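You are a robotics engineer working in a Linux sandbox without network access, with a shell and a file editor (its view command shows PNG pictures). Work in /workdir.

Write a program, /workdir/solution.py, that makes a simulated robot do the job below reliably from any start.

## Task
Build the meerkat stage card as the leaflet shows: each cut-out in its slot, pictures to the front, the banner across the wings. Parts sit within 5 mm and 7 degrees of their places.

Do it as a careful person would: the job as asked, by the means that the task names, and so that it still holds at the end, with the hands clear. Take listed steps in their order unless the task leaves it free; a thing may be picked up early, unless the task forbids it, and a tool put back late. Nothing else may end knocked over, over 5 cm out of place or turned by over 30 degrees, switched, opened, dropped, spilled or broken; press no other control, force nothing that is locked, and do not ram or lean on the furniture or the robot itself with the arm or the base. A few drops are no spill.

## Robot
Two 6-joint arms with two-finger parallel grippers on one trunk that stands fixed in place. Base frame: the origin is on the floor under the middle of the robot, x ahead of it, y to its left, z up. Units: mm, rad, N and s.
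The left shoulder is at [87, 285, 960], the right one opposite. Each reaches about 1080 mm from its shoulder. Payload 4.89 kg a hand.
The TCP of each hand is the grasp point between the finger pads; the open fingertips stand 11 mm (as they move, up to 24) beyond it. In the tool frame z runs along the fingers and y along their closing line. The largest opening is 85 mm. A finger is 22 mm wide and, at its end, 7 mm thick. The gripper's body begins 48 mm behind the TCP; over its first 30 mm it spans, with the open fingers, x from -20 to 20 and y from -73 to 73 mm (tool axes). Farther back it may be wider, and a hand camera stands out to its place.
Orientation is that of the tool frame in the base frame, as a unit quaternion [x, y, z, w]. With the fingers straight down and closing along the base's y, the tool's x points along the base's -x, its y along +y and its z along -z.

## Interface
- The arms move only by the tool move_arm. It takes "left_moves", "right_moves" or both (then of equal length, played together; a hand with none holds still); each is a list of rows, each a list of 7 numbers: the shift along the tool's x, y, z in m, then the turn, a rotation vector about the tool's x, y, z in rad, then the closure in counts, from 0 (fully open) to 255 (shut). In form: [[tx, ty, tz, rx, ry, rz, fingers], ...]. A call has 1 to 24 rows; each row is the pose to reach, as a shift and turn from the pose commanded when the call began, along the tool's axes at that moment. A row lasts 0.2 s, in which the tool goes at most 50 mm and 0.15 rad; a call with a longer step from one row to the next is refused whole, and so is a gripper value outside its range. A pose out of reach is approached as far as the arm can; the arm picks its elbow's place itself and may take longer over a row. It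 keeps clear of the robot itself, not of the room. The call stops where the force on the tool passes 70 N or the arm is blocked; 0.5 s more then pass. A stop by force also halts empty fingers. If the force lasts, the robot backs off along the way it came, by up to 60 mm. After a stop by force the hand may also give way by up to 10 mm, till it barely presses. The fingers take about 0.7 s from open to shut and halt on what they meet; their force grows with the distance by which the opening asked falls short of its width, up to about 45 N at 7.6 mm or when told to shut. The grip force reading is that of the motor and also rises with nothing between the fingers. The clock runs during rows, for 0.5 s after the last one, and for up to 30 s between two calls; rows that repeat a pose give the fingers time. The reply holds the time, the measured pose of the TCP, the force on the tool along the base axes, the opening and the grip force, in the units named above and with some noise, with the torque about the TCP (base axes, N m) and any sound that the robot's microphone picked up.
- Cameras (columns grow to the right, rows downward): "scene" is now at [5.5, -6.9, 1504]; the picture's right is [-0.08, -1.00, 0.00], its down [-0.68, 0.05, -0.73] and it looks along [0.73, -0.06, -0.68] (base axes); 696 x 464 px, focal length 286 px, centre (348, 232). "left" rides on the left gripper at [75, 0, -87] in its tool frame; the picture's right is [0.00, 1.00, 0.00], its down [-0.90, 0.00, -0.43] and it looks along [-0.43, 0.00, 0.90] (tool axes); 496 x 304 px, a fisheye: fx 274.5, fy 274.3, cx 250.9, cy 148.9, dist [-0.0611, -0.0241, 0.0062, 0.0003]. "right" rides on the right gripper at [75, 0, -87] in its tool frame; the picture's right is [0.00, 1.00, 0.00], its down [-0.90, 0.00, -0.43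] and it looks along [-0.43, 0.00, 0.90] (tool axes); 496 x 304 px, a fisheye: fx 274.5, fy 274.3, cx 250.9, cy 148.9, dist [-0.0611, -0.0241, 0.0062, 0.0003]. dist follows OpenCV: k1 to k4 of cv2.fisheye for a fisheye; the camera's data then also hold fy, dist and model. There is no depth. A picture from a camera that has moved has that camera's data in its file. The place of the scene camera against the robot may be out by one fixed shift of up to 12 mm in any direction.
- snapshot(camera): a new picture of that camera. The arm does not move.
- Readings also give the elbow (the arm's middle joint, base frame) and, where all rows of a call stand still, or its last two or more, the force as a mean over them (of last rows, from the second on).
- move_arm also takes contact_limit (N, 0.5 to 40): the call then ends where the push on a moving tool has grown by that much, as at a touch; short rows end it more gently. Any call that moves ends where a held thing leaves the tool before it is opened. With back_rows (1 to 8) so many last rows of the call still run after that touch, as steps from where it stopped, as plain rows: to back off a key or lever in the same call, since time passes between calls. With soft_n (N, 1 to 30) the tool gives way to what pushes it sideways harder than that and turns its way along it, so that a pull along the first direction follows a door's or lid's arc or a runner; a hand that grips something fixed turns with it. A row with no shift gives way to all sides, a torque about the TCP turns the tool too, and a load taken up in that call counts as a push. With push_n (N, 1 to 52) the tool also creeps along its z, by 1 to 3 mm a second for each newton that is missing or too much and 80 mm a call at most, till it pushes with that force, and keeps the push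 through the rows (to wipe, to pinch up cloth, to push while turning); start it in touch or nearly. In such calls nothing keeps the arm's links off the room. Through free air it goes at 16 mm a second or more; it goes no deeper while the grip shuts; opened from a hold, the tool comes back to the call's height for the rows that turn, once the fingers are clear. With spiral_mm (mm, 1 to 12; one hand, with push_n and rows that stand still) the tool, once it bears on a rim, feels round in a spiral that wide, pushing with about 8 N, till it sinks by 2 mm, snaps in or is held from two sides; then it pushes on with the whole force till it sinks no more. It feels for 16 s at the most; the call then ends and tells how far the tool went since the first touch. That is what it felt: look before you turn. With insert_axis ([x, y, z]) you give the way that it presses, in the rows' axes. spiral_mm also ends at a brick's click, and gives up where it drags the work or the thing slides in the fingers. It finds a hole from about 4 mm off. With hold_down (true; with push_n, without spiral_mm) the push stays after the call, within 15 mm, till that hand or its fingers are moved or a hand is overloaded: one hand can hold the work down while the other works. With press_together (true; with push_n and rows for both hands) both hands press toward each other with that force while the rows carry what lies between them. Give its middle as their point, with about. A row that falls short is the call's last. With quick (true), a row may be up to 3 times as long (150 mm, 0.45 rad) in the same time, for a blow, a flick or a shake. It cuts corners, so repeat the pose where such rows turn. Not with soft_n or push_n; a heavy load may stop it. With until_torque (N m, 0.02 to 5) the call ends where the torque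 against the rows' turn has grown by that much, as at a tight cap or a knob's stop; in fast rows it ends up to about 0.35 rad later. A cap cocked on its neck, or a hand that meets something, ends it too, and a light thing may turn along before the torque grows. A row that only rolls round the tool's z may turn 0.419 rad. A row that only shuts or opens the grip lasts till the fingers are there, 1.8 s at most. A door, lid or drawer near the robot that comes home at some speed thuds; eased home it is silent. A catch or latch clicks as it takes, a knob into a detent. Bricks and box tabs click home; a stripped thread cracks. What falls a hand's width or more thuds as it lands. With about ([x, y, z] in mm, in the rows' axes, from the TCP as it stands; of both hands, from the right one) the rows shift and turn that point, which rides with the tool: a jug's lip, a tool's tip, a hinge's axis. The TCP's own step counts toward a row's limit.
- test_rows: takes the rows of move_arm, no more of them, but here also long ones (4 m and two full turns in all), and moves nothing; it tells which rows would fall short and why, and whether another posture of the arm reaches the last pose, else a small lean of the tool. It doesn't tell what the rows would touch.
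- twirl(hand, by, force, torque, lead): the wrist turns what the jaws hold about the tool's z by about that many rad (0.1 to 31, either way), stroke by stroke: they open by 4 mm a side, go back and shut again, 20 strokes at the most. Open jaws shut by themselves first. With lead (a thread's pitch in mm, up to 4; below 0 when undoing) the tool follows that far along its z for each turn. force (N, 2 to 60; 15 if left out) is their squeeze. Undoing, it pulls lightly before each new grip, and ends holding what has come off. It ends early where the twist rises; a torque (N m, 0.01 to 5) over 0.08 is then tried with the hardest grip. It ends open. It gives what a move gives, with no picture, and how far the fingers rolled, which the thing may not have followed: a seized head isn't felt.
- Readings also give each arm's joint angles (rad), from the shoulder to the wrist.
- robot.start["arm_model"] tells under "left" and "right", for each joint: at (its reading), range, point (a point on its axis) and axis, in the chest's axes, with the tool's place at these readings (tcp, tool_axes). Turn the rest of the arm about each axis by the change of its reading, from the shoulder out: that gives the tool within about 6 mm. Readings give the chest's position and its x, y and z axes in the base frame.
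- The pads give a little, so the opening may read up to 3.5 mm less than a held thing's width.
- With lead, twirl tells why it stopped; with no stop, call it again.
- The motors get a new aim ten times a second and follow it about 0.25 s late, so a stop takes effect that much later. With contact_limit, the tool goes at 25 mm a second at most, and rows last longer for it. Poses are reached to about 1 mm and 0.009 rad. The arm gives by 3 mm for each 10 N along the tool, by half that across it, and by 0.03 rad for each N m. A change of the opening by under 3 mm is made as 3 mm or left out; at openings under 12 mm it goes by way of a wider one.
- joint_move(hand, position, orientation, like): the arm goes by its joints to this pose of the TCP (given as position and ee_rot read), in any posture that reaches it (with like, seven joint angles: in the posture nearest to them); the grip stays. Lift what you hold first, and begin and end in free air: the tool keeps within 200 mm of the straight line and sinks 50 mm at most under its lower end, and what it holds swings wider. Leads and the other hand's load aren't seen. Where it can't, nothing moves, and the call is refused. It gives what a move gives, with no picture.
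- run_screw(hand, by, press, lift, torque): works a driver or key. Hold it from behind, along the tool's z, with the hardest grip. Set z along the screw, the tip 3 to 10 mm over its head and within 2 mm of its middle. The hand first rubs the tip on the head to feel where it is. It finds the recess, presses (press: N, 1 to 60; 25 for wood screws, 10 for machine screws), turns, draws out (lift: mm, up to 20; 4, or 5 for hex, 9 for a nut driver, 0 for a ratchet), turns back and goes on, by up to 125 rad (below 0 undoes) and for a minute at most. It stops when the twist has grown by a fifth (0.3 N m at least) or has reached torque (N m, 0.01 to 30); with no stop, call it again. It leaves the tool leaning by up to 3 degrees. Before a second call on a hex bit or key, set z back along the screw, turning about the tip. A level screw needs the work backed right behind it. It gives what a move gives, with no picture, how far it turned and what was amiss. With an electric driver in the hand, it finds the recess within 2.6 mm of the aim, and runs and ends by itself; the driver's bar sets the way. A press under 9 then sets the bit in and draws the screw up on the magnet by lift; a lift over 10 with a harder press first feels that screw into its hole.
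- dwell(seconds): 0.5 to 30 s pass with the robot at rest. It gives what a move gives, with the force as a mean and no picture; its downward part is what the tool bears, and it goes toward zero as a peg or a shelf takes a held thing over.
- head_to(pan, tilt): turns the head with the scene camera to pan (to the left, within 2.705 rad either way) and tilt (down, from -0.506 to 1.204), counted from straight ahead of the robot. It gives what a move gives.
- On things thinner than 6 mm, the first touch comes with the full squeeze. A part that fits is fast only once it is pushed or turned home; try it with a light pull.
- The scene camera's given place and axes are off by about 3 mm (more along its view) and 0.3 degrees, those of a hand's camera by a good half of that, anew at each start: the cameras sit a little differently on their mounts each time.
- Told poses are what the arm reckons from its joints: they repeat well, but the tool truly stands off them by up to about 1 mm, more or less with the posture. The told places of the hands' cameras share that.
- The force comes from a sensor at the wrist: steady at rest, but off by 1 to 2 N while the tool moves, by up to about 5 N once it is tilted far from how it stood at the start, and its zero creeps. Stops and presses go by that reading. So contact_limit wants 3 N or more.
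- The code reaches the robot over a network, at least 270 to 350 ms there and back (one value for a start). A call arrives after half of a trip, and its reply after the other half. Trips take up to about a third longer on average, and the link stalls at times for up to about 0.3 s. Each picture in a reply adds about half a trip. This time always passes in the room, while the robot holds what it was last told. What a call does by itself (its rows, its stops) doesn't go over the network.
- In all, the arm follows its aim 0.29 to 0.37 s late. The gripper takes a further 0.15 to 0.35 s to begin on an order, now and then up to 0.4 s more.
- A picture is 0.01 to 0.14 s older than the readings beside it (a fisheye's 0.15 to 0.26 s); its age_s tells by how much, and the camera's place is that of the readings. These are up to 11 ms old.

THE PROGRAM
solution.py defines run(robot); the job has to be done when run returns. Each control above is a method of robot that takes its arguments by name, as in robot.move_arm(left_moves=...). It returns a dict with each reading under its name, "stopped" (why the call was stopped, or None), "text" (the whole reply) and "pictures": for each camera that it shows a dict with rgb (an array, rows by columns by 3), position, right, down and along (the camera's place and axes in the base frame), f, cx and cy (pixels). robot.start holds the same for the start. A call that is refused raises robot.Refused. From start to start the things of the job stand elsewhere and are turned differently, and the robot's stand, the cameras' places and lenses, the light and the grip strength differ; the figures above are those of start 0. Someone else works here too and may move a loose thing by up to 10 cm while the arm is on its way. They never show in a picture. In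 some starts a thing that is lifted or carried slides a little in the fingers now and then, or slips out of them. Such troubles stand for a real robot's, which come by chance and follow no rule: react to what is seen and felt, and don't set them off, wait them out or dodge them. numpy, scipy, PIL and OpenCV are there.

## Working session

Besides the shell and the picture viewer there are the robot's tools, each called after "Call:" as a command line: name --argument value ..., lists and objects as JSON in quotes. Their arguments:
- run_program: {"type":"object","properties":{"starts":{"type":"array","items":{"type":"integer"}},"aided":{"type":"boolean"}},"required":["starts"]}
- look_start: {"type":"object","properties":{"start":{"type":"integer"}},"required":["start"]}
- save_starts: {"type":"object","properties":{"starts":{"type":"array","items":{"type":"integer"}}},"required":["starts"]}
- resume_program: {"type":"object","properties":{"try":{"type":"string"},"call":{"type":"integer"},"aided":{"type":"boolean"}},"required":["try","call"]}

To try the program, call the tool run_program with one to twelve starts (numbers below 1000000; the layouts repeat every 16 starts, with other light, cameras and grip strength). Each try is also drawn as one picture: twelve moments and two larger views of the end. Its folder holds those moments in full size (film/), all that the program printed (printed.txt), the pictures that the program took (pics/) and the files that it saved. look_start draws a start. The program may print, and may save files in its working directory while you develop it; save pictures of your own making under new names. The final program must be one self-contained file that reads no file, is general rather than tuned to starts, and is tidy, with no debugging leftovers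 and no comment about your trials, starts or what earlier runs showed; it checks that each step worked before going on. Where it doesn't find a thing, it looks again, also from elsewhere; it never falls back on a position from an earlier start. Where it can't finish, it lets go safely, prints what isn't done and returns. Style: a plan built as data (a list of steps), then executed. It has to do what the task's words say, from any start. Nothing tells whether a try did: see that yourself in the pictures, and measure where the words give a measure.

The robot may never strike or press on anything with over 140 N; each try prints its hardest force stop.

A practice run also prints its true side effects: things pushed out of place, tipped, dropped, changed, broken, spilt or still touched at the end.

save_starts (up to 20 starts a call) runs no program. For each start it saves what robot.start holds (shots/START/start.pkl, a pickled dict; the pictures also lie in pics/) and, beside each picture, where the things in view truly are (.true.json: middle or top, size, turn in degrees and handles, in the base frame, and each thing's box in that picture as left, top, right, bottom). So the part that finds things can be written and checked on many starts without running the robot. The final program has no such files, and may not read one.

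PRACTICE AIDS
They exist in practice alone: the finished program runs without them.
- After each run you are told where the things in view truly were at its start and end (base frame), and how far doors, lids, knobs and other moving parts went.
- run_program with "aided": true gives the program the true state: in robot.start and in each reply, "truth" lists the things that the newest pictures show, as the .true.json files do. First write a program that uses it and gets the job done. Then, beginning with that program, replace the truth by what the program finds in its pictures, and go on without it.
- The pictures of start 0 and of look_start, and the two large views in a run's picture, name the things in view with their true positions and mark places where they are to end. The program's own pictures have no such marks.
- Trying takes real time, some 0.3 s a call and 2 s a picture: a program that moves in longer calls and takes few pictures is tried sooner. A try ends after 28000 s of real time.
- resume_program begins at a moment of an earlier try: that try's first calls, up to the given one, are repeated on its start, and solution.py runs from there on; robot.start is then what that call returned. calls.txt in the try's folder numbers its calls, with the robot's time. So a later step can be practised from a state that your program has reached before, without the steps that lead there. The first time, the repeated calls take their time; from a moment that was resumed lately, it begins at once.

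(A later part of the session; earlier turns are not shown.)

```bash
cd /workdir && cat src/e_stage.py src/z_dev.py dev/build.py dev/ld.py dev/ed.py dev/dry.py
```

```text
# ------------------------------------------------ what is known, and planning

HOVER = 16.0            # a card is drawn clear of a slot, and held over one, by this much
LEAST_ROOM = 2.5        # between the hand and anything else, at a slot
AMPLE_ROOM = 7.0
TRAVEL_ROOMS = (14.0, 7.0, 3.0)
NARROW_HAND = hand_boxes(NARROW)


class Stage:
    """Where everything is, and the ways of the hands among it."""

    def __init__(self, robot):
        self.robot = robot
        self.arms = [Arm(robot, "left"), Arm(robot, "right")]
        self.parts = [Part(name, CARDS[name], upright(*place, angle)) for name, place, angle in LEAFLET]
        self.plinth = None
        self.level = -np.inf        # the height of the plinth's and the racks' tops
        self.racks = []

    def other(self, arm):
        return self.arms[arm is self.arms[0]]

    def goal(self, part):
        return self.plinth @ part.place

    def where(self, part):
        if part.hold:
            return part.hold.arm.tool @ inverse(part.hold.grip)
        return self.goal(part) if part.set_up else part.frame

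    def cloud(self, without=(), hands=()):
        """Points all over the cut-outs and these hands."""
        clouds = [apply(self.where(part), part.card.cloud) for part in self.parts
                  if part not in without and self.where(part) is not None]
        clouds += [hand_cloud(arm.tool, arm.gap) for arm in hands]
        return np.vstack([NOTHING] + clouds)

    def look(self, arm):
        picture = self.robot.snapshot(camera=arm.side)["pictures"][arm.side]
        DEV.looked(self, arm, picture)  #DEV
        view = View(picture, arm.mount, arm.white, self.cloud(self.parts, self.arms))
        view.frame = pose(arm.offset) @ view.frame
        return view

    # Ways

    def route(self, arm, goal):
        """The corners of the shortest free way among those that rise and draw back at either end."""
        cloud = self.cloud([arm.part], [self.other(arm)])
        bodies = [(np.eye(4), hand_boxes(max(arm.opening, arm.gap)))]
        if arm.part:
            bodies.append((inverse(arm.part.hold.grip), arm.part.card.box))

        def room_at(tool):
            return min(clearance(tool @ frame, boxes, cloud, self.level) for frame, boxes in bodies)

        def free(a, b):
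            """Near the ends of the way, the room may dwindle to what there is."""
            return np.allclose(a, b) or arm.reach(b) > 1 and all(
                arm.reach(tool) > 1 and room_at(tool) >= min(
                    [wanted] + [room + 0.12 * distance(tool, end) for end, room in ends])
                for tool in line(a, b, 12))

        def exits(tool):
            for out in [lifted(tool, rise) for rise in (30, 70, 130)] + [tool @ shift(n=-50), tool]:
                if free(tool, out):
                    yield [tool, out]
                    for back in (pose((-130, 0, 0)) @ out, pose((-130, 0, 70)) @ out):
                        if free(out, back):
                            yield [tool, out, back]

        ends = [(arm.tool, min(1.5, room_at(arm.tool) - 1.5)), (goal, 1.5)]
        for wanted in TRAVEL_ROOMS:
            if free(arm.tool, goal):
                return [goal]
            routes = [out + back[::-1] for out, back in product(exits(arm.tool), exits(goal))]
            for corners in sorted(routes, key=lambda route: sum(map(distance, route, route[1:]))):
                if all(map(free, corners, corners[1:])):
                    return [b for a, b in zip(corners, corners[1:]) if not np.allclose(a, b)]
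        raise Trouble(f"the {arm.side} hand has no free way")

    def travel(self, arm, goal):
        arm.go(*self.route(arm, goal))

    def park(self, arm):
        if distance(arm.tool, arm.rest) > 20:
            self.travel(arm, arm.rest)

    # Holds

    def working_room(self, part, hold, frames, cloud):
        """The hand's least room as it comes down to the card at each of these frames."""
        tools = [lifted(frame @ hold.grip, height) for height in np.linspace(0, part.lift, 4) for frame in frames]
        room = min([AMPLE_ROOM] + [2 + hold.arm.reach(tool) / 5 for tool in tools[::-1][:len(frames)]])
        for tool in tools:
            if room >= LEAST_ROOM:
                room = min(room, clearance(tool, NARROW_HAND, cloud, self.level))
        return room

    def serving(self, part, holds, frames, only_best=False):
        """Those of the holds that work at these frames, with less merit where they are cramped."""
        cloud, found = self.cloud([part]), []
        for hold in holds:
            if only_best and any(other.merit >= hold.merit for other in found):
                break
            room = self.working_room(part, hold, frames, cloud)
            if room >= LEAST_ROOM:
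                found.append(Hold(hold.arm, hold.grip, hold.merit - 0.5 * (AMPLE_ROOM - room)))
        return sorted(found, key=lambda hold: -hold.merit)

    def all_holds(self, part, arms):
        return [Hold(arm, grip, merit) for merit, grip in part.card.grips for arm in arms]

    def meeting(self, part, giver, taker):
        """The card's frame for a hand-over before the plinth, or None if these holds can't meet."""
        left, right = sorted((giver, taker), key=lambda hold: -hold.arm.outward)
        a, b = left.grip[:3, 2], right.grip[:3, 2]
        pads = [apply(hold.grip, (0, 0, 14)) for hold in (giver, taker)]
        if giver.arm is taker.arm or not -0.45 < a @ b < 0.55 or np.linalg.norm(pads[0] - pads[1]) < 26:
            return None
        axes = Rotation.align_vectors([(0, -1, -1), (0, 1, -1)], [a, b])[0].as_matrix()
        middle = apply(self.plinth, (0, -PLINTH_SIZE[1] / 2 - 30, 125))
        frame = pose(middle - axes @ np.mean(pads, 0), axes)
        if frame[0, 2] > 0.5 or min(hold.arm.reach(frame @ hold.grip) for hold in (giver, taker)) < 15:
            return None
        hand = hand_cloud(giver.grip, giver.arm.gap if giver is part.hold else NARROW)
        return frame if clearance(taker.grip, NARROW_HAND, hand) > 4.5 else None

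    def best_hold(self, part, holds, frames=()):
        """Of the holds that work at these frames, the best that works at the part's place too,
        else the best from which the part can be handed on to such a hold."""
        goal = self.goal(part)
        direct = self.serving(part, holds, [*frames, goal], only_best=True)
        if direct:
            return direct[0]
        pairs = product(self.serving(part, holds, frames), self.serving(part, self.all_holds(part, self.arms), [goal]))
        for first, second in sorted(pairs, key=lambda pair: -pair[0].merit - pair[1].merit):
            if self.meeting(part, first, second) is not None:
                return first
        raise Trouble(f"there is no way to bring the {part.name} to its place")

    def watch_pose(self, arm, part, frame):
        """A free pose from which this hand's camera sees the card's face well."""
        cloud = self.cloud(hands=[self.other(arm)])
        blockers = self.cloud([part], [self.other(arm)])[::2]
        points = apply(frame, flat(part.card.whole.points[::4], THICKNESS / 2))
        target = apply(frame, (0, min(25, part.card.high[1] / 2), 0))
        choices = []
        for heading, elevation, span in product(range(-60, 61, 20), (20, 35, 50), (190, 230, 280)):
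            tool = looking_at(target, heading, elevation, span)
            sight = (tool @ CAMERA)[:3, 2]
            facing = abs(sight @ frame[:3, 2]) / np.hypot(*sight[:2])
            cost = np.arccos(min(facing, 1)) + span / 250 + abs(elevation - 35) / 60 + heading * arm.outward / 600
            choices.append((cost, tool))
        best, least = None, np.inf
        for cost, tool in sorted(choices, key=lambda choice: choice[0]):
            if cost < least and arm.reach(tool) > 15 and clearance(tool, hand_boxes(WIDE), cloud, self.level) > 16:
                cost += 2 * hidden((tool @ CAMERA)[:3, 3], points, blockers).mean()
                if cost < least:
                    best, least = tool, cost
        if best is None:
            raise Trouble(f"the {arm.side} hand can't get a look at the {part.name}")
        return best


import pickle, time
np.set_printoptions(precision=2, suppress=True, linewidth=220)
class DEV:
    log = []; t = 0; calls = 0; truth = None; pics = 0
    @staticmethod
    def say(*a):
        DEV.write('[%d %ds]' % (DEV.calls, DEV.t), *[round(float(x), 2) if isinstance(x, (float, np.floating)) else x for x in a])
    @staticmethod
    def write(*a):
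        with open('dev.txt', 'a') as f: print(*a, file=f)
    @staticmethod
    def diff(a, b):
        d = inverse(a) @ b; return np.r_[d[:3, 3], turn_of(d) * 1000]
    @staticmethod
    def moved(arm, batch, options, reply):
        DEV.calls += 1; DEV.t = reply['t']
        e = np.r_[arm.tool[:3, 3] - batch[-1][:3, 3], turn_of(arm.tool @ inverse(batch[-1])) * 1000]
        DEV.write('      mv', arm.side[0], len(batch), arm.tool[:3, 3].round(1), 'err', e.round(1), 'f', arm.force, 'gap', arm.gap, options or '', (reply['stopped'] or '')[:90],
                  *[l for l in reply['text'].split('\n') if 'sound' in l or 'short' in l])
    @staticmethod
    def looked(stage, arm, picture):
        DEV.calls += 1
    @staticmethod
    def keep(name, thing):
        def plain(x):
            if isinstance(x, View): d = dict(vars(x)); d['image'] = np.uint8(d['image']); d['blockers'] = np.float32(d['blockers']); return ('view', d)
            if isinstance(x, (list, tuple)): return [plain(y) for y in x]
            return x
        pickle.dump(plain(thing), open('k_%s.pkl' % name.replace(' ', '_'), 'wb'))
    @staticmethod
    def hold(what, part, hold):
        g = hold.grip
        DEV.say('==', what, part.name, hold.arm.side, 'lean', round(np.degrees(np.arctan2(g[0, 2], -g[1, 2]))), 'tips', apply(g, (0, 0, 24))[:2].round(1), 'cam', np.sign(g[0, 0]), 'merit', hold.merit)
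import glob,sys
final='--final' in sys.argv
t=''.join(open(f).read() for f in sorted(glob.glob('/workdir/src/*.py')) if not(final and 'z_dev' in f))
if final: t=''.join(l for l in t.splitlines(True) if not l.rstrip().endswith('#DEV'))
open('/workdir/solution.py','w').write(t); compile(t,'solution.py','exec'); print(len(t.splitlines()),'lines')
import sys,pickle,json,time,glob
sys.path.insert(0,'/workdir/dev')
exec(''.join(open(f).read() for f in sorted(glob.glob('/workdir/src/*.py'))))
np.set_printoptions(precision=2,suppress=True,linewidth=200)
def save(n,im): cv2.imwrite('/workdir/pics/'+n+'.png',np.ascontiguousarray(np.uint8(np.clip(im,0,255))[...,::-1]))
def loadpic(f):
    p=json.load(open(f[:-3]+'json')); p['rgb']=cv2.imread(f)[...,::-1].copy(); return p
def overlay(view,items,z=2,flip=True):
    im=cv2.resize(np.uint8(view.image),None,fx=z,fy=z,interpolation=cv2.INTER_CUBIC)
    for pat,fr in items:
        P=apply(fr,pat.seen_from(apply(inverse(fr),view.frame[:3,3]))); h=hidden(view.frame[:3,3],P,view.blockers)
        for q,k in zip(view.pixels(P),h): cv2.circle(im,tuple(np.int32(np.round(((q+.5)*z-.5)*4))),3,(0,0,255) if k else (255,0,0),-1,cv2.LINE_AA,2)
    return im[::-1,::-1] if flip else im
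def diff(a,b):
    d=inverse(a)@b; return np.r_[d[:3,3],turn_of(d)*1000]
def kept(run,name):
    def un(x):
        if isinstance(x,tuple) and x[0]=='view':
            v=View.__new__(View); v.__dict__.update(x[1]); v.image=np.float32(v.image); return v
        if isinstance(x,list): return [un(y) for y in x]
        return x
    return un(pickle.load(open(glob.glob('/workdir/runs/%s/k_%s.pkl'%(run,name))[0],'rb')))
def sub(path,*pairs):
    path='/workdir/src/'+path
    s=open(path).read()
    for a,b in zip(pairs[::2],pairs[1::2]):
        assert s.count(a)==1,(path,a,s.count(a)); s=s.replace(a,b)
    open(path,'w').write(s)
# planner dry run without perception
exec(open('/workdir/dev/ld.py').read())
NOM={'sky':[(915,275)],'sun':[(860,235)],'high dune':[(805,-335)],'low dune':[(750,230)],'tree':[(860,-240)],'termite mound':[(805,275)],'trotting meerkat':[(750,330)],'standing meerkat':[(805,337)],'meerkat pup':[(695,213)],'grass':[(695,335),(805,-225)],'boulder':[(695,275)],'aloe':[(805,213)],'wing':[(860,335),(860,-350)],'banner':[(750,-295)]}
class R:
    start=pickle.load(open('/workdir/shots/0/start.pkl','rb'))
def play(self,poses,**o):
    self.tool=poses[-1]; self.gap=self.opening or 3.0; DEV.rows+=len(poses)
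    r=min(self.reach(p) for p in poses)
    if r<0: print('   OUT OF REACH',r)
    return False
DEV.rows=0
Arm.play=play; DEV.write=staticmethod(lambda *a: None)
def hold(what,part,hold):
    g=hold.grip; print(what,part.name[:9],hold.arm.side[0],round(np.degrees(np.arctan2(g[0,2],-g[1,2]))),apply(g,(0,0,24))[:2].round().astype(int),round(hold.merit,1),end=' | ')
DEV.hold=hold
Builder.look=lambda s,a:type('V',(),{'frame':np.eye(4)})(); Builder.plinth_in=lambda s,v:s.plinth; Builder.measure_grip=lambda s,p,v:None
def make(dx,dy):
    b=Builder(R); b.plinth=shift(820+dx,dy,758,-np.pi/2); b.level=758; used={}
    b.racks=[shift(804+dx,276+dy,758,-np.pi/2),shift(805+dx,-295+dy,758,-np.pi/2)]
    for p in b.parts:
        k=used[p.name]=used.get(p.name,-1)+1; x,y=NOM[p.name][k]; p.frame=shift(x+dx,y+dy,758,-np.pi/2)@upright(0,0)
    for a in b.arms: a.tool=a.rest
    return b
if __name__=='__main__':
  for dx,dy in eval(sys.argv[1]):
    b=make(dx,dy); t0=time.time(); print('\n#',dx,dy)
    for p in b.parts:
        t=time.time()
        try:
            for a in (b.take,b.pass_on,b.line_up,b.insert): a(p)
        except Trouble as e:
            print('TROUBLE',e,end=' | ')
            if p.hold: p.leave(None)
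            p.set_up=True
            for a in b.arms: a.tool=a.rest
        if time.time()-t>3: print('(%.0fs)'%(time.time()-t),end=' ')
    b.withdraw(); print('\ntime',time.time()-t0,DEV.rows)
```

```bash
cd /workdir && cat src/f_job.py
```

```text
# ------------------------------------------------------------------ the job

PLINTH_SPREAD = (5, 5, 1, 3, 3, 20)
IN_PLANE_SPREAD = (5, 5, 0.3, 0, 0, 50)


class Builder(Stage):
    """The actions that the plan is made of."""

    # Finding things

    def find_boards(self):
        """Finds the plinth and the racks with the head's camera."""
        for arm in self.arms:
            self.park(arm)
        for pan, tilt in ((0, 0.75), (0.35, 0.75), (-0.35, 0.75), (0, 1.0), (0, 0.5)):
            self.robot.head_to(pan=pan, tilt=tilt)
            self.robot.dwell(seconds=0.5)
            views = [View(self.robot.snapshot(camera="scene")["pictures"]["scene"], white=PLINTH_TINT)]
            ahead = shift(angle=-np.pi / 2)
            sweep = Sweep(views, ahead, (-550, 350), (550, 1250), 5, np.arange(560, 941, 20))
            guess = sweep.best(BARE_PLINTH, degrees(40, 5))
            plinth, _ = fit(views, BARE_PLINTH, guess.frame, (10, 10, 20, 0, 0, 50), (3, 2, 1.5))
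            sweep = Sweep(views, plinth.frame, (-700, -400), (700, 400), 4)
            racks = [sweep.best(pattern, degrees(40, 2.5)) for pattern in RACKS]
            DEV.say("boards", plinth.score, plinth.frame[:3, 3], [(r.score, r.frame[:3, 3]) for r in racks])  #DEV
            if plinth.score > 0.6 and min(rack.score for rack in racks) > 0.45:
                self.plinth, self.level = plinth.frame, plinth.frame[2, 3]
                self.racks = [rack.frame for rack in racks]
                return
        raise Trouble("the plinth and the racks are not in sight")

    def tour(self, arm, poses, headroom):
        """Views from these poses, with the fingers high enough for whatever stands below."""
        views = []
        for tool in poses:
            lowest = clearance(tool, hand_boxes(WIDE), NOTHING, self.level + headroom)
            self.travel(arm, arm.within_reach(lifted(tool, max(0, -lowest))))
            views.append(self.look(arm))
        return views

    def calibrate(self, arm):
        """Learns how the hand's camera sits on its mount, from views of the plinth."""
        self.park(self.other(arm))
        poses = [looking_at(apply(self.plinth, (u * -arm.outward, v, 0)), heading * arm.outward, elevation, 270)
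                 for u, v, heading, elevation in ((0, 20, 0, 45), (0, 0, 0, 65), (0, -20, -90, 65), (50, -20, -60, 42),
                                                  (60, -60, -90, 85), (0, -30, 90, 65), (90, -40, 30, 60))]
        arm.mount, arm.white = np.eye(4), PLINTH_TINT
        views = self.tour(arm, poses, 150)
        DEV.keep("cal" + arm.side, views)  #DEV
        guess = search_near(views[:2], PLINTH, self.plinth, 40, degrees(6, 1), 2, np.arange(-30, 31, 3))
        plinth, _ = fit(views, PLINTH, guess.frame, (5, 5, 5, 0, 0, 20), (6, 4))
        plinth, mount = fit(views, PLINTH, plinth.frame, (5, 5, 5, 1, 1, 20), (4, 3, 2, 1.5), (1.5, 1.5, 2, 3, 3, 3))
        DEV.say("calibration", arm.side, guess.score, plinth.score, DEV.diff(levelled(self.plinth), plinth.frame), plinth.frame[:3, 3], DEV.diff(np.eye(4), mount))  #DEV
        if plinth.score < 0.6:
            raise Trouble(f"the {arm.side} camera doesn't show the plinth where it was expected")
        if arm is self.arms[0]:
            self.plinth, self.level = levelled(plinth.frame), plinth.frame[2, 3]
            self.racks = [levelled(rack, self.level) for rack in self.racks]
        else:
            arm.offset = self.plinth[:3, 3] - plinth.frame[:3, 3]
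            arm.tool = pose(arm.offset) @ arm.tool
        top = views[1].pixels(apply(plinth.frame, flat(PLINTH.inner)))
        arm.mount, arm.white = mount, tint_of(np.median(views[1].colours(top[None])[0], 0))

    def scan_rack(self, index, step_back):
        """Pictures a rack from the front and the sides, and draws the views onto its upright planes."""
        rack, (width, depth) = self.racks[index], RACK_SIZES[index]
        arm = min(self.arms, key=lambda arm: np.linalg.norm(arm.reach.base - rack[:3, 3]))
        self.park(self.other(arm))
        arm.set_opening(WIDE)
        poses = [looking_at(apply(rack, (0, 70 - depth / 2 - step_back, 30)), heading, elevation, 300)
                 for heading, elevation in ((-25, 40), (0, 33), (25, 40), (0, 50))]
        views = self.tour(arm, poses, 145)
        DEV.keep(f"rack{index}", views)  #DEV
        guess = search_near(views, RACKS[index], rack, 30, degrees(4, 1), 2.5)
        rack = self.racks[index] = fit(views, RACKS[index], guess.frame, (5, 5, 0, 0, 0, 20))[0].frame
        return views, Sweep(views, rack @ upright(0, 0), (-width / 2 - 16, -6), (width / 2 + 16, 128), 2,
                            np.arange(5 - depth / 2, depth / 2 - 5, 2.5))

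    def find_in_racks(self, parts, step_back=0):
        scans = [self.scan_rack(index, step_back) for index in range(len(self.racks))]
        for part in self.parts:
            for _, sweep in scans if part.frame is not None and not part.set_up else ():
                sweep.forget(part.card.standing, part.frame)
        for part in parts:
            pattern = part.card.standing
            guess, views, sweep = max(((sweep.best(pattern, rows=(0, 0)), views, sweep) for views, sweep in scans),
                                      key=lambda entry: entry[0].score)
            match, _ = fit(views, pattern, guess.frame, (3, 0.4, 3, 3, 3, 2), (3, 2, 1.5))
            DEV.say("found", part.name, guess.score, match.score, match.frame[:3, 3])  #DEV
            if guess.score > 0.45 and match.score > 0.55:
                part.frame = match.frame
                sweep.forget(pattern, part.frame)

    def find_parts(self):
        """Finds the cut-outs in the racks, and gives like ones the nearer of their places."""
        for step_back in (0, -60, 50):
            missing = [part for part in self.parts if part.frame is None]
            if missing:
                self.find_in_racks(missing, step_back)
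        for a, b in zip(self.parts, self.parts[1:]):
            if a.name == b.name and a.frame is not None and b.frame is not None:
                if (a.frame - b.frame)[:3, 3] @ (self.goal(a) - self.goal(b))[:3, 3] < 0:
                    a.frame, b.frame = b.frame, a.frame

    def plinth_in(self, view):
        """The plinth's frame as this view has it; the plinth is loose and may have shifted."""
        guess, cards = levelled(self.plinth, self.level), self.cloud()
        match, _ = fit([view], PLINTH, guess, PLINTH_SPREAD, (5, 3, 1.5), blockers=cards)
        DEV.say("plinth", match.score, DEV.diff(guess, match.frame))  #DEV
        if match.score < 0.55:
            guess = search_near([view], PLINTH, guess, 120, degrees(30, 1.5), 2, tint_weight=0.3).frame
            match, _ = fit([view], PLINTH, guess, PLINTH_SPREAD, blockers=apply(guess @ inverse(self.plinth), cards))
            DEV.say("plinth again", match.score, DEV.diff(self.plinth, match.frame))  #DEV
        if match.score < 0.45:
            raise Trouble("the plinth is not in sight")
        return match.frame

    def card_in(self, view, part, pattern):
        """Where the view has the card, which keeps to the plane where it should be."""
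        guess = search_near([view], pattern, self.where(part), 14, degrees(16, 2), 1.0)
        match, _ = fit([view], pattern, guess.frame, IN_PLANE_SPREAD, (3, 2, 1.5), blockers=self.cloud([part]))
        DEV.say("card", part.name, guess.score, match.score, DEV.diff(self.where(part), match.frame))  #DEV
        DEV.keep(f"{DEV.calls:03}_{part.name}", (view, part.name, self.where(part), match.frame, self.plinth, self.cloud([part])))  #DEV
        return match

    def measure_grip(self, part, view):
        match = self.card_in(view, part, part.card.whole)
        if match.score < 0.4:
            raise Trouble(f"the {part.name} can't be made out in the fingers")
        moved = inverse(self.where(part)) @ match.frame
        part.hold.grip = inverse(shift(*moved[:2, 3], 0, turn_of(moved)[2])) @ part.hold.grip

    def watch(self, part, frame):
        """Brings the free hand's camera before the card."""
        watcher = self.other(part.hold.arm)
        watcher.set_opening(WIDE)
        self.travel(watcher, self.watch_pose(watcher, part, frame))
        return watcher

    # Handling a cut-out

    def grasp(self, part, hold, tool, clear):
        """Goes from the pose clear of the card to the grip, and shuts the fingers on it."""
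        arm = hold.arm
        arm.set_opening(NARROW)
        self.travel(arm, clear)
        if not arm.go(tool, stride=5, contact_limit=8):
            arm.set_opening(SHUT)
            if abs(arm.gap - THICKNESS) < 1.5:
                return True
        arm.set_opening(NARROW)
        arm.go(clear, stride=8)
        return False

    def take(self, part):
        if part.hold:
            return
        if part.frame is None:
            raise Trouble(f"the {part.name} was not found")
        arms = sorted(self.arms, key=lambda arm: np.linalg.norm(arm.reach.base - part.frame[:3, 3]))
        hold = self.best_hold(part, self.all_holds(part, arms), [part.frame])
        DEV.hold("take", part, hold)  #DEV
        self.park(self.other(hold.arm))
        tool = part.frame @ hold.grip
        if not self.grasp(part, hold, tool, lifted(tool, part.lift)):
            part.frame = None
            raise Trouble(f"the fingers missed the {part.name}")
        part.take(hold)
        hold.arm.go(lifted(hold.arm.tool, part.lift), stride=6)

    def pass_on(self, part):
        """Hands the part over until a hand holds it so that it can be put in its place."""
        for _ in range(4):
            giver = part.hold
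            if self.serving(part, [giver], [self.goal(part)]):
                return
            takers = [hold for hold in self.all_holds(part, [self.other(giver.arm)])
                      if self.meeting(part, giver, hold) is not None]
            taker = self.best_hold(part, takers)
            DEV.hold("pass", part, taker)  #DEV
            self.park(taker.arm)
            self.travel(giver.arm, self.meeting(part, giver, taker) @ giver.grip)
            self.measure_grip(part, self.look(self.watch(part, self.where(part))))
            if clearance(taker.grip, NARROW_HAND, hand_cloud(giver.grip, giver.arm.gap)) < LEAST_ROOM:
                continue
            tool = self.where(part) @ taker.grip
            if not self.grasp(part, taker, tool, tool @ shift(n=-45)):
                raise Trouble(f"the {taker.arm.side} hand missed the {part.name}")
            part.take(taker)
            giver.arm.set_opening(giver.arm.gap + NARROW - THICKNESS)
            giver.arm.go(giver.arm.tool @ shift(n=-45), stride=10)
            self.park(giver.arm)
        raise Trouble(f"no hand has a hold with which to place the {part.name}")

    def line_up(self, part):
        """Holds the part over its slot, as both hands' cameras see it."""
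        arm, watcher = part.hold.arm, None
        for _ in range(4):
            aim = self.goal(part) @ part.hold.grip
            self.travel(arm, lifted(aim, part.lift))
            watcher = watcher or self.watch(part, lifted(self.goal(part), part.lift / 2))
            self.plinth = self.plinth_in(self.look(arm))
            view = self.look(watcher)
            view.frame = self.plinth @ inverse(self.plinth_in(view)) @ view.frame
            self.measure_grip(part, view)
            if distance(aim, self.goal(part) @ part.hold.grip) < 4:
                return
        raise Trouble(f"the {part.name} doesn't stay over its slot")

    def insert(self, part):
        """Lowers the part; if it lands on the rim, slides it to and fro under a light press."""
        arm, card = part.hold.arm, self.goal(part)
        goal = card @ part.hold.grip
        arm.go(lifted(goal, part.depth + 3), stride=5)
        unloaded = arm.force[2]

        def height():
            return arm.tool[2, 3] - goal[2, 3]

        def lower(force):
            arm.go(lifted(arm.tool, -height() - 1.5), stride=1.2, contact_limit=force)
            DEV.say("  lowered to", height(), arm.force[2] - unloaded)  #DEV

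        lower(3)
        for step in FEEL_STEPS:
            if height() < part.depth - 3.5:
                break
            arm.nudge(step * card[:3, 2])
            if arm.force[2] - unloaded < 1.5:
                lower(3)
        for force in (4, 6):
            if 2 < height() < part.depth - 3.5:
                lower(force)
        if height() > 3:
            arm.go(lifted(goal, part.lift), stride=5)
            raise Trouble(f"the {part.name} doesn't go into its slot")
        part.leave(card)
        part.set_up = True
        arm.set_opening(NARROW)
        arm.go(lifted(arm.tool, part.lift), stride=8)
        self.watcher = self.other(arm)

    def confirm(self, part):
        view = self.look(self.watcher)
        view.frame = self.plinth @ inverse(self.plinth_in(view)) @ view.frame
        match = self.card_in(view, part, part.card.standing if part.card.shape.tab else part.card.whole)
        error = inverse(self.goal(part)) @ match.frame
        if match.score < 0.4 or np.linalg.norm(error[:2, 3]) > 4 or abs(turn_of(error)[2]) > np.radians(5):
            raise Trouble(f"the {part.name} doesn't stand in its place")

    def withdraw(self):
        for arm in sorted(self.arms, key=lambda arm: arm.tool[0, 3]):
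            self.park(arm)


FEEL_STEPS = [1] * 2 + [-1] * 5 + [1] * 7 + [-1] * 9


# ----------------------------------------------------------------- the plan

def run(robot):
    builder = Builder(robot)
    builder.find_boards()
    for arm in builder.arms:
        builder.calibrate(arm)
    builder.find_parts()
    for part in builder.parts:
        for attempt in range(2):
            try:
                for action in (builder.take, builder.pass_on, builder.line_up, builder.insert, builder.confirm):
                    action(part)
                break
            except Trouble as trouble:
                DEV.say("TROUBLE", trouble)  #DEV
                print("trouble", trouble)
                if part.set_up:
                    break
        if part.hold:
            break
    builder.withdraw()
```

```bash
cd /workdir && python3 dev/build.py && ls runs
```

```text
1181 lines
002_start1
003_start0
004_start0
005_start0
006_start0
007_start0
008_start0
009_start17
009_start18
009_start19
009_start20
009_start21
009_start22
010_start17
010_start18
010_start19
010_start21
010_start22
010_start23
011_start20
011_start22
```

Call:
run_program --starts '[0,9]' --aided true

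```text
start 0: the program ran to its end; ended at 471 s after 199 calls; force stops 0; side effects: stage pup is still touched; picture: runs/012_start0/film.png
truly, at the start (base frame, mm): sky panel middle [915.0, 275.0, 807.0], turned -90.0 degrees; sun cut-out middle [860.0, 235.0, 800.0], turned -90.0 degrees; high dune cut-out middle [805.0, -335.0, 777.0], turned -90.0 degrees; low dune cut-out middle [750.0, 230.0, 772.0], turned -90.0 degrees; tree cut-out middle [860.0, -240.0, 793.0], turned -90.0 degrees; termite mound cut-out middle [805.0, 275.0, 781.0], turned -90.0 degrees; trotting meerkat cut-out middle [750.0, 330.0, 777.0], turned -90.0 degrees; standing meerkat cut-out middle [805.0, 337.0, 790.0], turned -90.0 degrees; meerkat pup cut-out middle [695.0, 213.0, 771.0], turned -90.0 degrees; grass cut-out middle [695.0, 335.0, 762.0], turned -90.0 degrees; grass cut-out middle [805.0, -225.0, 762.0], turned -90.0 degrees; boulder cut-out middle [695.0, 275.0, 762.0], turned -90.0 degrees; aloe cut-out middle [805.0, 213.0, 768.0], turned -90.0 degrees; purple wing middle [860.0, 335.0, 811.0], turned -90.0 degrees; purple wing middle [860.0, -350.0, 811.0], turned -90.0 degrees; greeting banner middle [750.0, -295.0, 763.0], turned -90.0 degrees
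truly, at the end (base frame, mm): sky panel middle [898.0, 0.0, 807.0], turned -90.0 degrees; sun cut-out middle [870.0, -48.0, 800.0], turned -90.0 degrees; high dune cut-out middle [842.0, 48.0, 777.0], turned -90.0 degrees; low dune cut-out middle [842.0, -48.0, 772.0], turned -90.0 degrees; tree cut-out middle [814.0, 58.0, 793.0], turned -90.0 degrees; termite mound cut-out middle [814.0, -67.0, 781.0], turned -90.0 degrees; trotting meerkat cut-out middle [786.0, 56.0, 777.0], turned -90.0 degrees; standing meerkat cut-out middle [805.0, 337.0, 790.0], turned -90.0 degrees; meerkat pup cut-out middle [554.0, 449.0, 1024.0], turned -180.0 degrees; grass cut-out middle [695.0, 335.0, 762.0], turned -90.0 degrees; grass cut-out middle [805.0, -225.0, 762.0], turned -90.0 degrees; boulder cut-out middle [695.0, 275.0, 762.0], turned -90.0 degrees; aloe cut-out middle [805.0, 213.0, 768.0], turned -90.0 degrees; purple wing middle [860.0, 335.0, 811.0], turned -90.0 degrees; purple wing middle [860.0, -350.0, 811.0], turned -90.0 degrees; greeting banner middle [750.0, -295.0, 763.0], turned -90.0 degrees
trouble the left arm did not get through: it fell short
trouble the left arm did not get through: it fell short

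start 9: the program ran to its end; ended at 515 s after 206 calls; force stops 0; side effects: stage sentry is still touched; picture: runs/012_start9/film.png
truly, at the start (base frame, mm): sky panel middle [965.0, 275.0, 807.0], turned -90.0 degrees; sun cut-out middle [910.0, 235.0, 800.0], turned -90.0 degrees; high dune cut-out middle [855.0, -335.0, 777.0], turned -90.0 degrees; low dune cut-out middle [800.0, 230.0, 772.0], turned -90.0 degrees; tree cut-out middle [910.0, -240.0, 793.0], turned -90.0 degrees; termite mound cut-out middle [855.0, 275.0, 781.0], turned -90.0 degrees; trotting meerkat cut-out middle [800.0, 330.0, 777.0], turned -90.0 degrees; standing meerkat cut-out middle [855.0, 337.0, 790.0], turned -90.0 degrees; meerkat pup cut-out middle [745.0, 213.0, 771.0], turned -90.0 degrees; grass cut-out middle [745.0, 335.0, 762.0], turned -90.0 degrees; grass cut-out middle [855.0, -225.0, 762.0], turned -90.0 degrees; boulder cut-out middle [745.0, 275.0, 762.0], turned -90.0 degrees; aloe cut-out middle [855.0, 213.0, 768.0], turned -90.0 degrees; purple wing middle [910.0, 335.0, 811.0], turned -90.0 degrees; purple wing middle [910.0, -350.0, 811.0], turned -90.0 degrees; greeting banner middle [800.0, -295.0, 763.0], turned -90.0 degrees
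truly, at the end (base frame, mm): sky panel middle [950.0, 0.0, 807.0], turned -90.0 degrees; sun cut-out middle [910.0, 235.0, 800.0], turned -90.0 degrees; high dune cut-out middle [892.0, 48.0, 777.0], turned -90.0 degrees; low dune cut-out middle [892.0, -48.0, 772.0], turned -90.0 degrees; tree cut-out middle [864.0, 57.0, 793.0], turned -90.0 degrees; termite mound cut-out middle [864.0, -68.0, 781.0], turned -90.0 degrees; trotting meerkat cut-out middle [836.0, 56.0, 777.0], turned -90.0 degrees; standing meerkat cut-out middle [562.0, 451.0, 1001.0], turned 180.0 degrees; meerkat pup cut-out middle [836.0, -46.0, 771.0], turned -90.0 degrees; grass cut-out middle [745.0, 335.0, 762.0], turned -90.0 degrees; grass cut-out middle [855.0, -225.0, 762.0], turned -90.0 degrees; boulder cut-out middle [745.0, 275.0, 762.0], turned -90.0 degrees; aloe cut-out middle [855.0, 213.0, 768.0], turned -90.0 degrees; purple wing middle [910.0, 335.0, 811.0], turned -90.0 degrees; purple wing middle [910.0, -350.0, 811.0], turned -90.0 degrees; greeting banner middle [800.0, -295.0, 763.0], turned -90.0 degrees
trouble the sun slipped out of the fingers
trouble the sun was not found
trouble the left arm did not get through: it fell short
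trouble the left arm did not get through: it fell short
```

```bash
cd /workdir && grep -v " mv " runs/012_start0/dev.txt | cut -c1-200; tail -14 runs/012_start0/dev.txt | cut -c1-220
```

```text
[2 5s] boards 1.0 [813.56  -3.67 768.08] [(np.float32(0.8552326), array([782.71, 272.46, 768.08])), (np.float32(0.9285311), array([ 796.34, -299.6 ,  768.08]))]
[17 40s] calibration left 1.16 0.66 [-3.99  6.97 -9.51  0.46  0.21  1.32] [820.55   0.29 758.57] [2.35 0.12 1.86 1.43 1.46 0.79]
[33 76s] calibration right 1.15 0.74 [0.66 0.62 1.25 0.68 0.41 2.3 ] [821.17  -0.37 759.82] [ 1.61  0.91  1.06  3.27  2.39 -0.82]
[51 110s] found sky 0.58 0.8 [916.44 273.82 758.41]
[51 110s] found sun 0.96 0.96 [860.68 234.08 758.42]
[51 110s] found high dune 1.03 0.83 [ 805.44 -335.02  758.32]
[51 110s] found low dune 1.01 0.9 [750.71 229.59 758.69]
[51 110s] found termite mound 1.05 0.99 [806.4  274.28 758.47]
[51 110s] found tree 0.93 0.98 [ 860.92 -240.72  758.64]
[51 110s] found trotting meerkat 0.77 0.89 [751.4  329.3  758.67]
[51 110s] found meerkat pup 0.93 0.93 [695.69 212.9  758.75]
[51 110s] found standing meerkat 0.9 0.92 [805.97 336.12 758.46]
[51 110s] found boulder 1.09 0.78 [695.71 274.87 758.32]
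[51 110s] found aloe 0.72 0.81 [806.14 212.58 758.31]
[51 110s] found grass 0.98 0.83 [696.47 334.61 758.75]
[51 110s] found grass 0.98 0.83 [ 806.17 -225.08  758.48]
[51 110s] found wing 0.98 0.74 [ 860.83 -350.16  758.15]
[51 110s] found wing 0.62 0.74 [861.2  333.85 758.57]
[51 110s] found banner 0.85 0.69 [ 750.3  -295.    758.48]
[51 110s] == take sky left lean 30 tips [-2.6 95.5] cam 1.0 merit -0.2
[60 136s] plinth 0.81 [-0.9   1.14 -1.05  0.42  1.17  0.1 ]
[61 136s] plinth 0.7 [ 0.54 -0.88  1.18 -0.02 -0.27  2.25]
[61 136s] card sky 0.74 0.98 [ -2.06  -1.64  -0.13   0.     0.   -12.56]
[63 141s]   lowered to 13.46 0.4
[65 144s]   lowered to 13.66 0.8
[67 150s]   lowered to 0.16 1.0
[70 154s] plinth 0.78 [ 0.78 -1.07  0.32  0.72  1.03  2.43]
[70 154s] card sky 0.85 0.94 [-0.38  0.02 -0.04  0.   -0.   -4.64]
[70 154s] == take sun left lean 20 tips [-1.6 82.5] cam 1.0 merit -1.32
[78 177s] plinth 0.98 [ 0.46 -0.05 -0.69  0.94  0.74 -1.18]
[79 177s] plinth 0.77 [ 0.35 -0.88  0.14 -1.19  0.72  3.45]
[79 177s] card sun 0.87 0.87 [-1.72 -0.07 -0.1  -0.   -0.   -1.25]
[81 182s]   lowered to 13.7 0.3
[83 185s]   lowered to 13.8 0.2
[85 190s]   lowered to 0.2 0.2
[88 194s] plinth 0.76 [ 0.35 -0.9   0.14 -0.81  0.62  3.26]
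[88 194s] card sun 1.01 0.99 [-0.05  0.06  0.07  0.    0.    4.96]
[88 194s] == take high dune right lean -10 tips [-31.3  43.7] cam 1.0 merit -4.64
[99 229s] plinth 1.0 [ 0.33 -1.5  -0.38  0.31  0.28  3.36]
[100 229s] plinth 0.81 [ 0.7   1.72 -0.66  1.64  3.31 -2.43]
[100 229s] card high dune 0.92 0.99 [ 0.06  0.43 -0.06  0.   -0.    4.16]
[102 237s]   lowered to -0.16 0.7
[105 241s] plinth 0.84 [ 0.63  1.72 -0.69  1.56  3.39 -2.29]
[105 241s] card high dune 1.06 0.7 [-0.13  0.34 -0.03 -0.    0.   -1.82]
[105 241s] == take low dune right lean -40 tips [15.1 24.2] cam -1.0 merit -1.1
[114 270s] plinth 0.7 [ 0.35  0.72 -0.51  0.39  0.42  2.05]
[115 270s] plinth 0.86 [ 0.29  0.92  0.12  3.34  2.95 -4.82]
[115 270s] card low dune 0.87 0.99 [-1.08 -0.32 -0.07  0.    0.   -2.46]
[117 275s]   lowered to 14.3 0.7
[119 279s]   lowered to 14.3 0.3
[121 284s]   lowered to 0.7 0.4
[124 288s] plinth 0.94 [ 0.22  0.95  0.06  3.56  2.95 -4.36]
[124 288s] card low dune 1.08 0.92 [-0.23 -0.46 -0.03  0.    0.    8.56]
[124 288s] == take termite mound left lean 0 tips [ 1.  30.2] cam 1.0 merit 0.07
[134 318s] plinth 1.0 [-0.72  0.71 -0.95 -0.23  0.68 -4.46]
[135 318s] plinth 0.95 [ 0.52 -0.87  0.36  0.35  1.27  1.89]
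[135 318s] card termite mound 0.6 0.96 [-1.98 -0.68  0.01  0.   -0.    5.36]
[137 324s]   lowered to 13.8 0.6
[139 329s]   lowered to 0.4 0.3
[142 334s] plinth 0.93 [ 0.54 -0.84  0.33  0.9   1.53  2.32]
[142 334s] card termite mound 0.88 0.64 [-0.24 -1.26  0.02 -0.    0.    4.4 ]
[142 334s] == take tree right lean -10 tips [-2.4 63.6] cam 1.0 merit 0.5
[152 366s] plinth 1.0 [ 0.5  -1.16  0.03  0.21  0.34  2.01]
[153 366s] plinth 1.0 [ 0.62  1.51 -1.    1.56  2.49 -3.25]
[153 366s] card tree 0.75 0.86 [ -1.38   0.98   0.01  -0.    -0.   -15.52]
[155 371s]   lowered to 14.61 0.5
[157 376s]   lowered to 1.11 1.3
[160 381s] plinth 0.99 [ 0.52  1.61 -1.04  1.08  2.13 -3.06]
[160 381s] card tree 0.97 0.73 [ 0.38  0.42  0.03 -0.   -0.    4.22]
[160 381s] == take trotting meerkat right lean -40 tips [12.2 40.8] cam -1.0 merit -3.36
[169 408s] plinth 0.75 [-0.29  0.56 -0.49  0.16  0.01  2.77]
[170 408s] plinth 0.79 [ 0.87  0.82 -0.38  2.68  3.22 -4.43]
[170 408s] card trotting meerkat 0.88 0.85 [-0.83 -0.05 -0.03 -0.    0.    4.35]
[172 414s]   lowered to 12.31 0.6
[174 419s]   lowered to 0.81 0.6
[177 423s] plinth 0.78 [ 0.9   0.9  -0.46  2.45  2.97 -4.43]
[177 423s] card trotting meerkat 0.87 0.89 [ 0.1   0.52  0.    0.    0.   -0.11]
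[177 423s] == take meerkat pup left lean 0 tips [-4.  14.2] cam 1.0 merit 0.65
[187 452s] plinth 0.98 [ 0.18  0.19 -0.99  0.01  1.01 -4.99]
[188 452s] plinth 0.87 [ 0.49 -0.66  0.6   2.48  0.31  1.68]
[188 452s] card meerkat pup 0.52 1.0 [ 0.41  0.13 -0.01  0.   -0.   17.22]
[189 455s] TROUBLE the left arm did not get through: it fell short
[192 458s] plinth 1.0 [-0.26  0.24 -0.88 -0.25  0.99 -0.06]
[193 458s] plinth 0.88 [ 0.84 -0.88  0.57  2.57  0.48  1.7 ]
[193 458s] card meerkat pup 0.48 0.92 [-1.07  1.09 -0.   -0.    0.   -5.57]
[194 461s] TROUBLE the left arm did not get through: it fell short
[187 452s] plinth 0.98 [ 0.18  0.19 -0.99  0.01  1.01 -4.99]
[188 452s] plinth 0.87 [ 0.49 -0.66  0.6   2.48  0.31  1.68]
[188 452s] card meerkat pup 0.52 1.0 [ 0.41  0.13 -0.01  0.   -0.   17.22]
      mv l 5 [788.  -41.7 821.4] err [  1.    0.1   8.8 -12.6  -2.8   1.7] f [ 0.8 -2.3  0. ] gap 2.8   left hand out of reach, approached as far as the arm can: row 2 (row 2: the arm would meet the other arm; short by 4
[189 455s] TROUBLE the left arm did not get through: it fell short
      mv l 4 [787.2 -41.9 823.6] err [ 0.2 -0.1 -2.  -4.1  5.7  0.4] f [ 0.9 -1.1 -0.7] gap 2.8  
      mv r 3 [705.7 -45.7 885.1] err [-1.1 -0.2 -0.4 -0.   1.1  0. ] f [ 0.6 -0.2  0. ] gap 85.2  
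[192 458s] plinth 1.0 [-0.26  0.24 -0.88 -0.25  0.99 -0.06]
[193 458s] plinth 0.88 [ 0.84 -0.88  0.57  2.57  0.48  1.7 ]
[193 458s] card meerkat pup 0.48 0.92 [-1.07  1.09 -0.   -0.    0.   -5.57]
      mv l 5 [787.2 -41.9 823.6] err [-0.1  0.5 11.9  1.5  5.4  0.4] f [ 0.9 -1.1 -0.5] gap 2.8   left hand out of reach, approached as far as the arm can: row 1 (row 1: the arm would meet the other arm; short by 4.0 mm 
[194 461s] TROUBLE the left arm did not get through: it fell short
      mv r 16 [ 560.2 -450.8 1050.5] err [ 0.1 -0.6  0.5 -6.  -2.   6. ] f [-0.1  0.7 -0.6] gap 85.2  
      mv l 19 [ 557.6  449.5 1049. ] err [-2.5 -0.3 -1.  -4.  -4.   4. ] f [ 1.2 -1.5 -0.3] gap 2.8  
```

View /workdir/runs/012_start0/film.png

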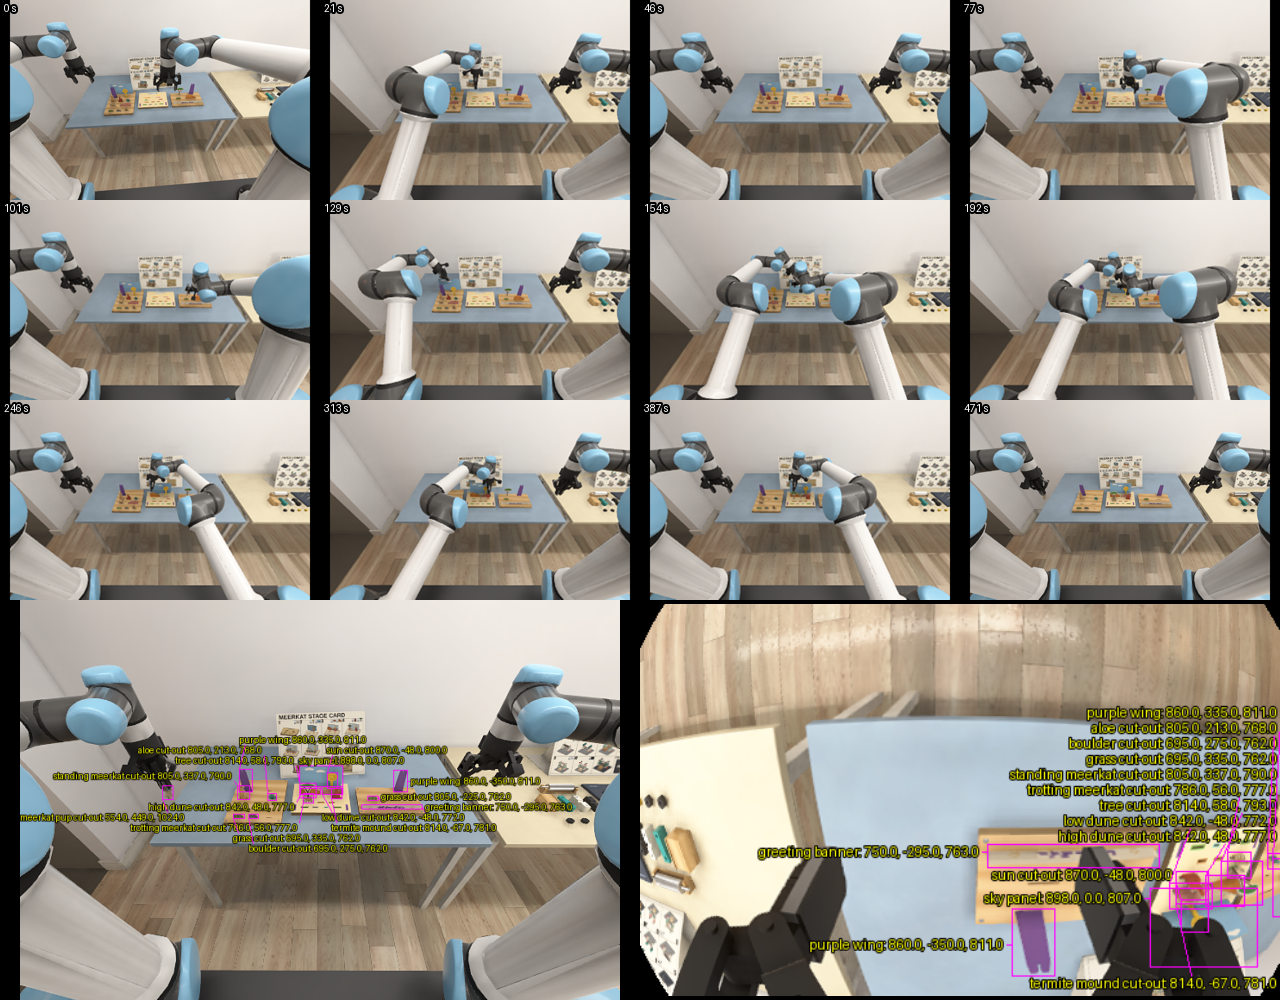

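```bash
cd /workdir && grep -n -A7 "take sun" runs/012_start9/dev.txt | cut -c1-260; grep -v " mv " runs/012_start9/dev.txt | tail -n +20 | grep -v "plinth" | cut -c1-160; grep "short\|sound" runs/012_start*/dev.txt | cut -c1-420
```

```text
68:[66 151s] == take sun left lean 40 tips [ 2.6 92.1] cam 1.0 merit -4.47
69-      mv r 19 [ 559.6 -450.3 1049.7] err [-0.3 -0.3 -0.5 -2.  -2.   2. ] f [ 0.1 -0.2 -0.5] gap 85.1  
70-      mv l 12 [909.1 249.1 897.8] err [-0.7  0.1 -0.1  0.7  2.1  2.4] f [-1.7 -0.6 -0.9] gap 12.8  
71-      mv l 8 [909.9 249.3 868.1] err [ 0.1  0.3  0.2 -1.1 -6.   0.8] f [-1.9 -0.5 -0.9] gap 12.8 {'contact_limit': 8} 
72-      mv l 1 [909.9 249.3 868.2] err [0.  0.  0.1 0.  0.  0. ] f [-2.  -0.5 -1. ] gap 2.9  
73-      mv l 7 [909.8 249.  897.7] err [-0.1 -0.3 -0.5  0.   0.   0. ] f [-1.8 -0.9 -1.2] gap 0.0  stopped in row 6 (left hand): the held thing left the tool; the commanded pose is now the 
74-[71 166s] TROUBLE the sun slipped out of the fingers
75-[71 166s] TROUBLE the sun was not found
[51 112s] == take sky left lean 50 tips [ -2.3 104.3] cam 1.0 merit -3.51
[61 139s] card sky 0.74 0.96 [-0.94 -0.01 -0.05  0.   -0.   -9.39]
[63 147s]   lowered to -0.17 0.5
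[66 151s] card sky 0.83 0.76 [ 0.12 -0.28 -0.09 -0.    0.   -1.49]
[66 151s] == take sun left lean 40 tips [ 2.6 92.1] cam 1.0 merit -4.47
[71 166s] TROUBLE the sun slipped out of the fingers
[71 166s] TROUBLE the sun was not found
[71 166s] == take high dune right lean -40 tips [ 5.1 17.9] cam -1.0 merit -0.59
[77 188s] == pass high dune left lean 50 tips [-5.1 36.9] cam 1.0 merit -1.0
[81 200s] card high dune 0.95 0.96 [ 0.36  0.88 -0.03  0.    0.    0.98]
[93 232s] card high dune 0.91 1.0 [ 0.56 -2.18 -0.04 -0.   -0.   -3.57]
[95 240s]   lowered to -0.76 1.4
[98 243s] card high dune 1.12 0.9 [-0.19 -0.65 -0.03  0.    0.   -0.89]
[98 243s] == take low dune right lean -50 tips [ 4.4 27. ] cam -1.0 merit -0.98
[109 275s] card low dune 0.88 0.86 [-0.21  0.37 -0.06  0.   -0.   -2.46]
[111 281s]   lowered to 13.77 0.6
[113 286s]   lowered to 0.07 1.1
[116 290s] card low dune 1.08 0.87 [ 0.33 -0.13 -0.03  0.    0.   -1.05]
[116 290s] == take termite mound left lean 20 tips [ 4.9 36.9] cam 1.0 merit -1.05
[127 322s] card termite mound 0.71 0.9 [-0.36  0.06  0.02 -0.   -0.   -4.95]
[129 330s]   lowered to 0.1 2.7
[132 334s] card termite mound 0.96 0.66 [ 0.1  -1.07  0.01 -0.    0.    4.9 ]
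[132 334s] == take tree right lean -30 tips [-2.2 65.7] cam -1.0 merit -0.0
[143 367s] card tree 0.76 0.78 [ -0.39   0.66  -0.     0.     0.   -13.97]
[145 372s]   lowered to 14.32 0.7
[147 377s]   lowered to 0.92 0.8
[150 381s] card tree 0.96 0.78 [1.23 0.31 0.03 0.   0.   5.96]
[150 381s] == take trotting meerkat left lean 60 tips [-9.5 18.3] cam 1.0 merit -4.85
[162 417s] card trotting meerkat 0.68 0.81 [-3.38  4.53 -0.01 -0.    0.   -3.74]
[164 425s]   lowered to 1.07 0.0
[167 429s] card trotting meerkat 0.88 0.84 [-0.46  0.33  0.01  0.    0.   -5.92]
[167 429s] == take meerkat pup left lean 10 tips [-0.4 15. ] cam 1.0 merit 0.49
[176 451s] card meerkat pup 0.56 0.83 [ 0.66 -0.26 -0.02  0.   -0.   17.04]
[179 455s] card meerkat pup 0.52 0.95 [-0.61  0.02 -0.01 -0.   -0.   -1.2 ]
[181 461s]   lowered to 4.43 -0.7
[182 464s]   lowered to 0.23 1.1
[185 467s] card meerkat pup 0.92 0.83 [ 0.09 -0.19  0.03  0.    0.   11.98]
[185 467s] == take standing meerkat left lean 0 tips [ 1.  54.2] cam 1.0 merit 0.06
[194 494s] card standing meerkat 0.68 1.0 [ 0.3  -0.48 -0.01  0.    0.   -0.94]
[195 497s] TROUBLE the left arm did not get through: it fell short
[199 500s] card standing meerkat 0.65 0.82 [-0.23  0.1  -0.   -0.    0.   -0.03]
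[201 505s] TROUBLE the left arm did not get through: it fell short
runs/012_start0/dev.txt:      mv l 5 [788.  -41.7 821.4] err [  1.    0.1   8.8 -12.6  -2.8   1.7] f [ 0.8 -2.3  0. ] gap 2.8   left hand out of reach, approached as far as the arm can: row 2 (row 2: the arm would meet the other arm; short by 4.0 mm and 0.0 rad)
runs/012_start0/dev.txt:[189 455s] TROUBLE the left arm did not get through: it fell short
runs/012_start0/dev.txt:      mv l 5 [787.2 -41.9 823.6] err [-0.1  0.5 11.9  1.5  5.4  0.4] f [ 0.9 -1.1 -0.5] gap 2.8   left hand out of reach, approached as far as the arm can: row 1 (row 1: the arm would meet the other arm; short by 4.0 mm and 0.0 rad)
runs/012_start0/dev.txt:[194 461s] TROUBLE the left arm did not get through: it fell short
runs/012_start9/dev.txt:      mv r 17 [754.2  -2.1 893.1] err [-1.2 -3.6  2.1  4.9  9.4 -2.9] f [1.2 1.6 0.4] gap 85.1   right hand out of reach, approached as far as the arm can: row 15 (row 15: the arm would meet the other arm; short by 4.0 mm and 0.0 rad)
runs/012_start9/dev.txt:      mv l 5 [834.2   0.  863.2] err [-1.5 -0.5 10.2  3.5  0.   0.4] f [ 0.2  0.4 -0.3] gap 2.9   left hand out of reach, approached as far as the arm can: row 2 (row 2: the arm would meet the other arm; short by 5.0 mm and 0.0 rad)
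runs/012_start9/dev.txt:[195 497s] TROUBLE the left arm did not get through: it fell short
runs/012_start9/dev.txt:      mv l 5 [835.5   0.9 860.2] err [-0.3  0.4  6.8  3.8 -0.1 -0.1] f [ 0.6  0.1 -0.3] gap 2.9   left hand out of reach, approached as far as the arm can: row 3 (row 3: the arm would meet the other arm; short by 6.0 mm and 0.0 rad)
runs/012_start9/dev.txt:      mv l 24 [835.4   0.9 860.1] err [-0.1  0.  25.2  0.   0.   0. ] f [ 0.2  0.4 -0.5] gap 2.9 {'contact_limit': 3}  left hand out of reach, approached as far as the arm can: row 3 (row 3: the arm would meet the other arm; short by 3.0 mm and 0.0 rad)
runs/012_start9/dev.txt:[201 505s] TROUBLE the left arm did not get through: it fell short
```

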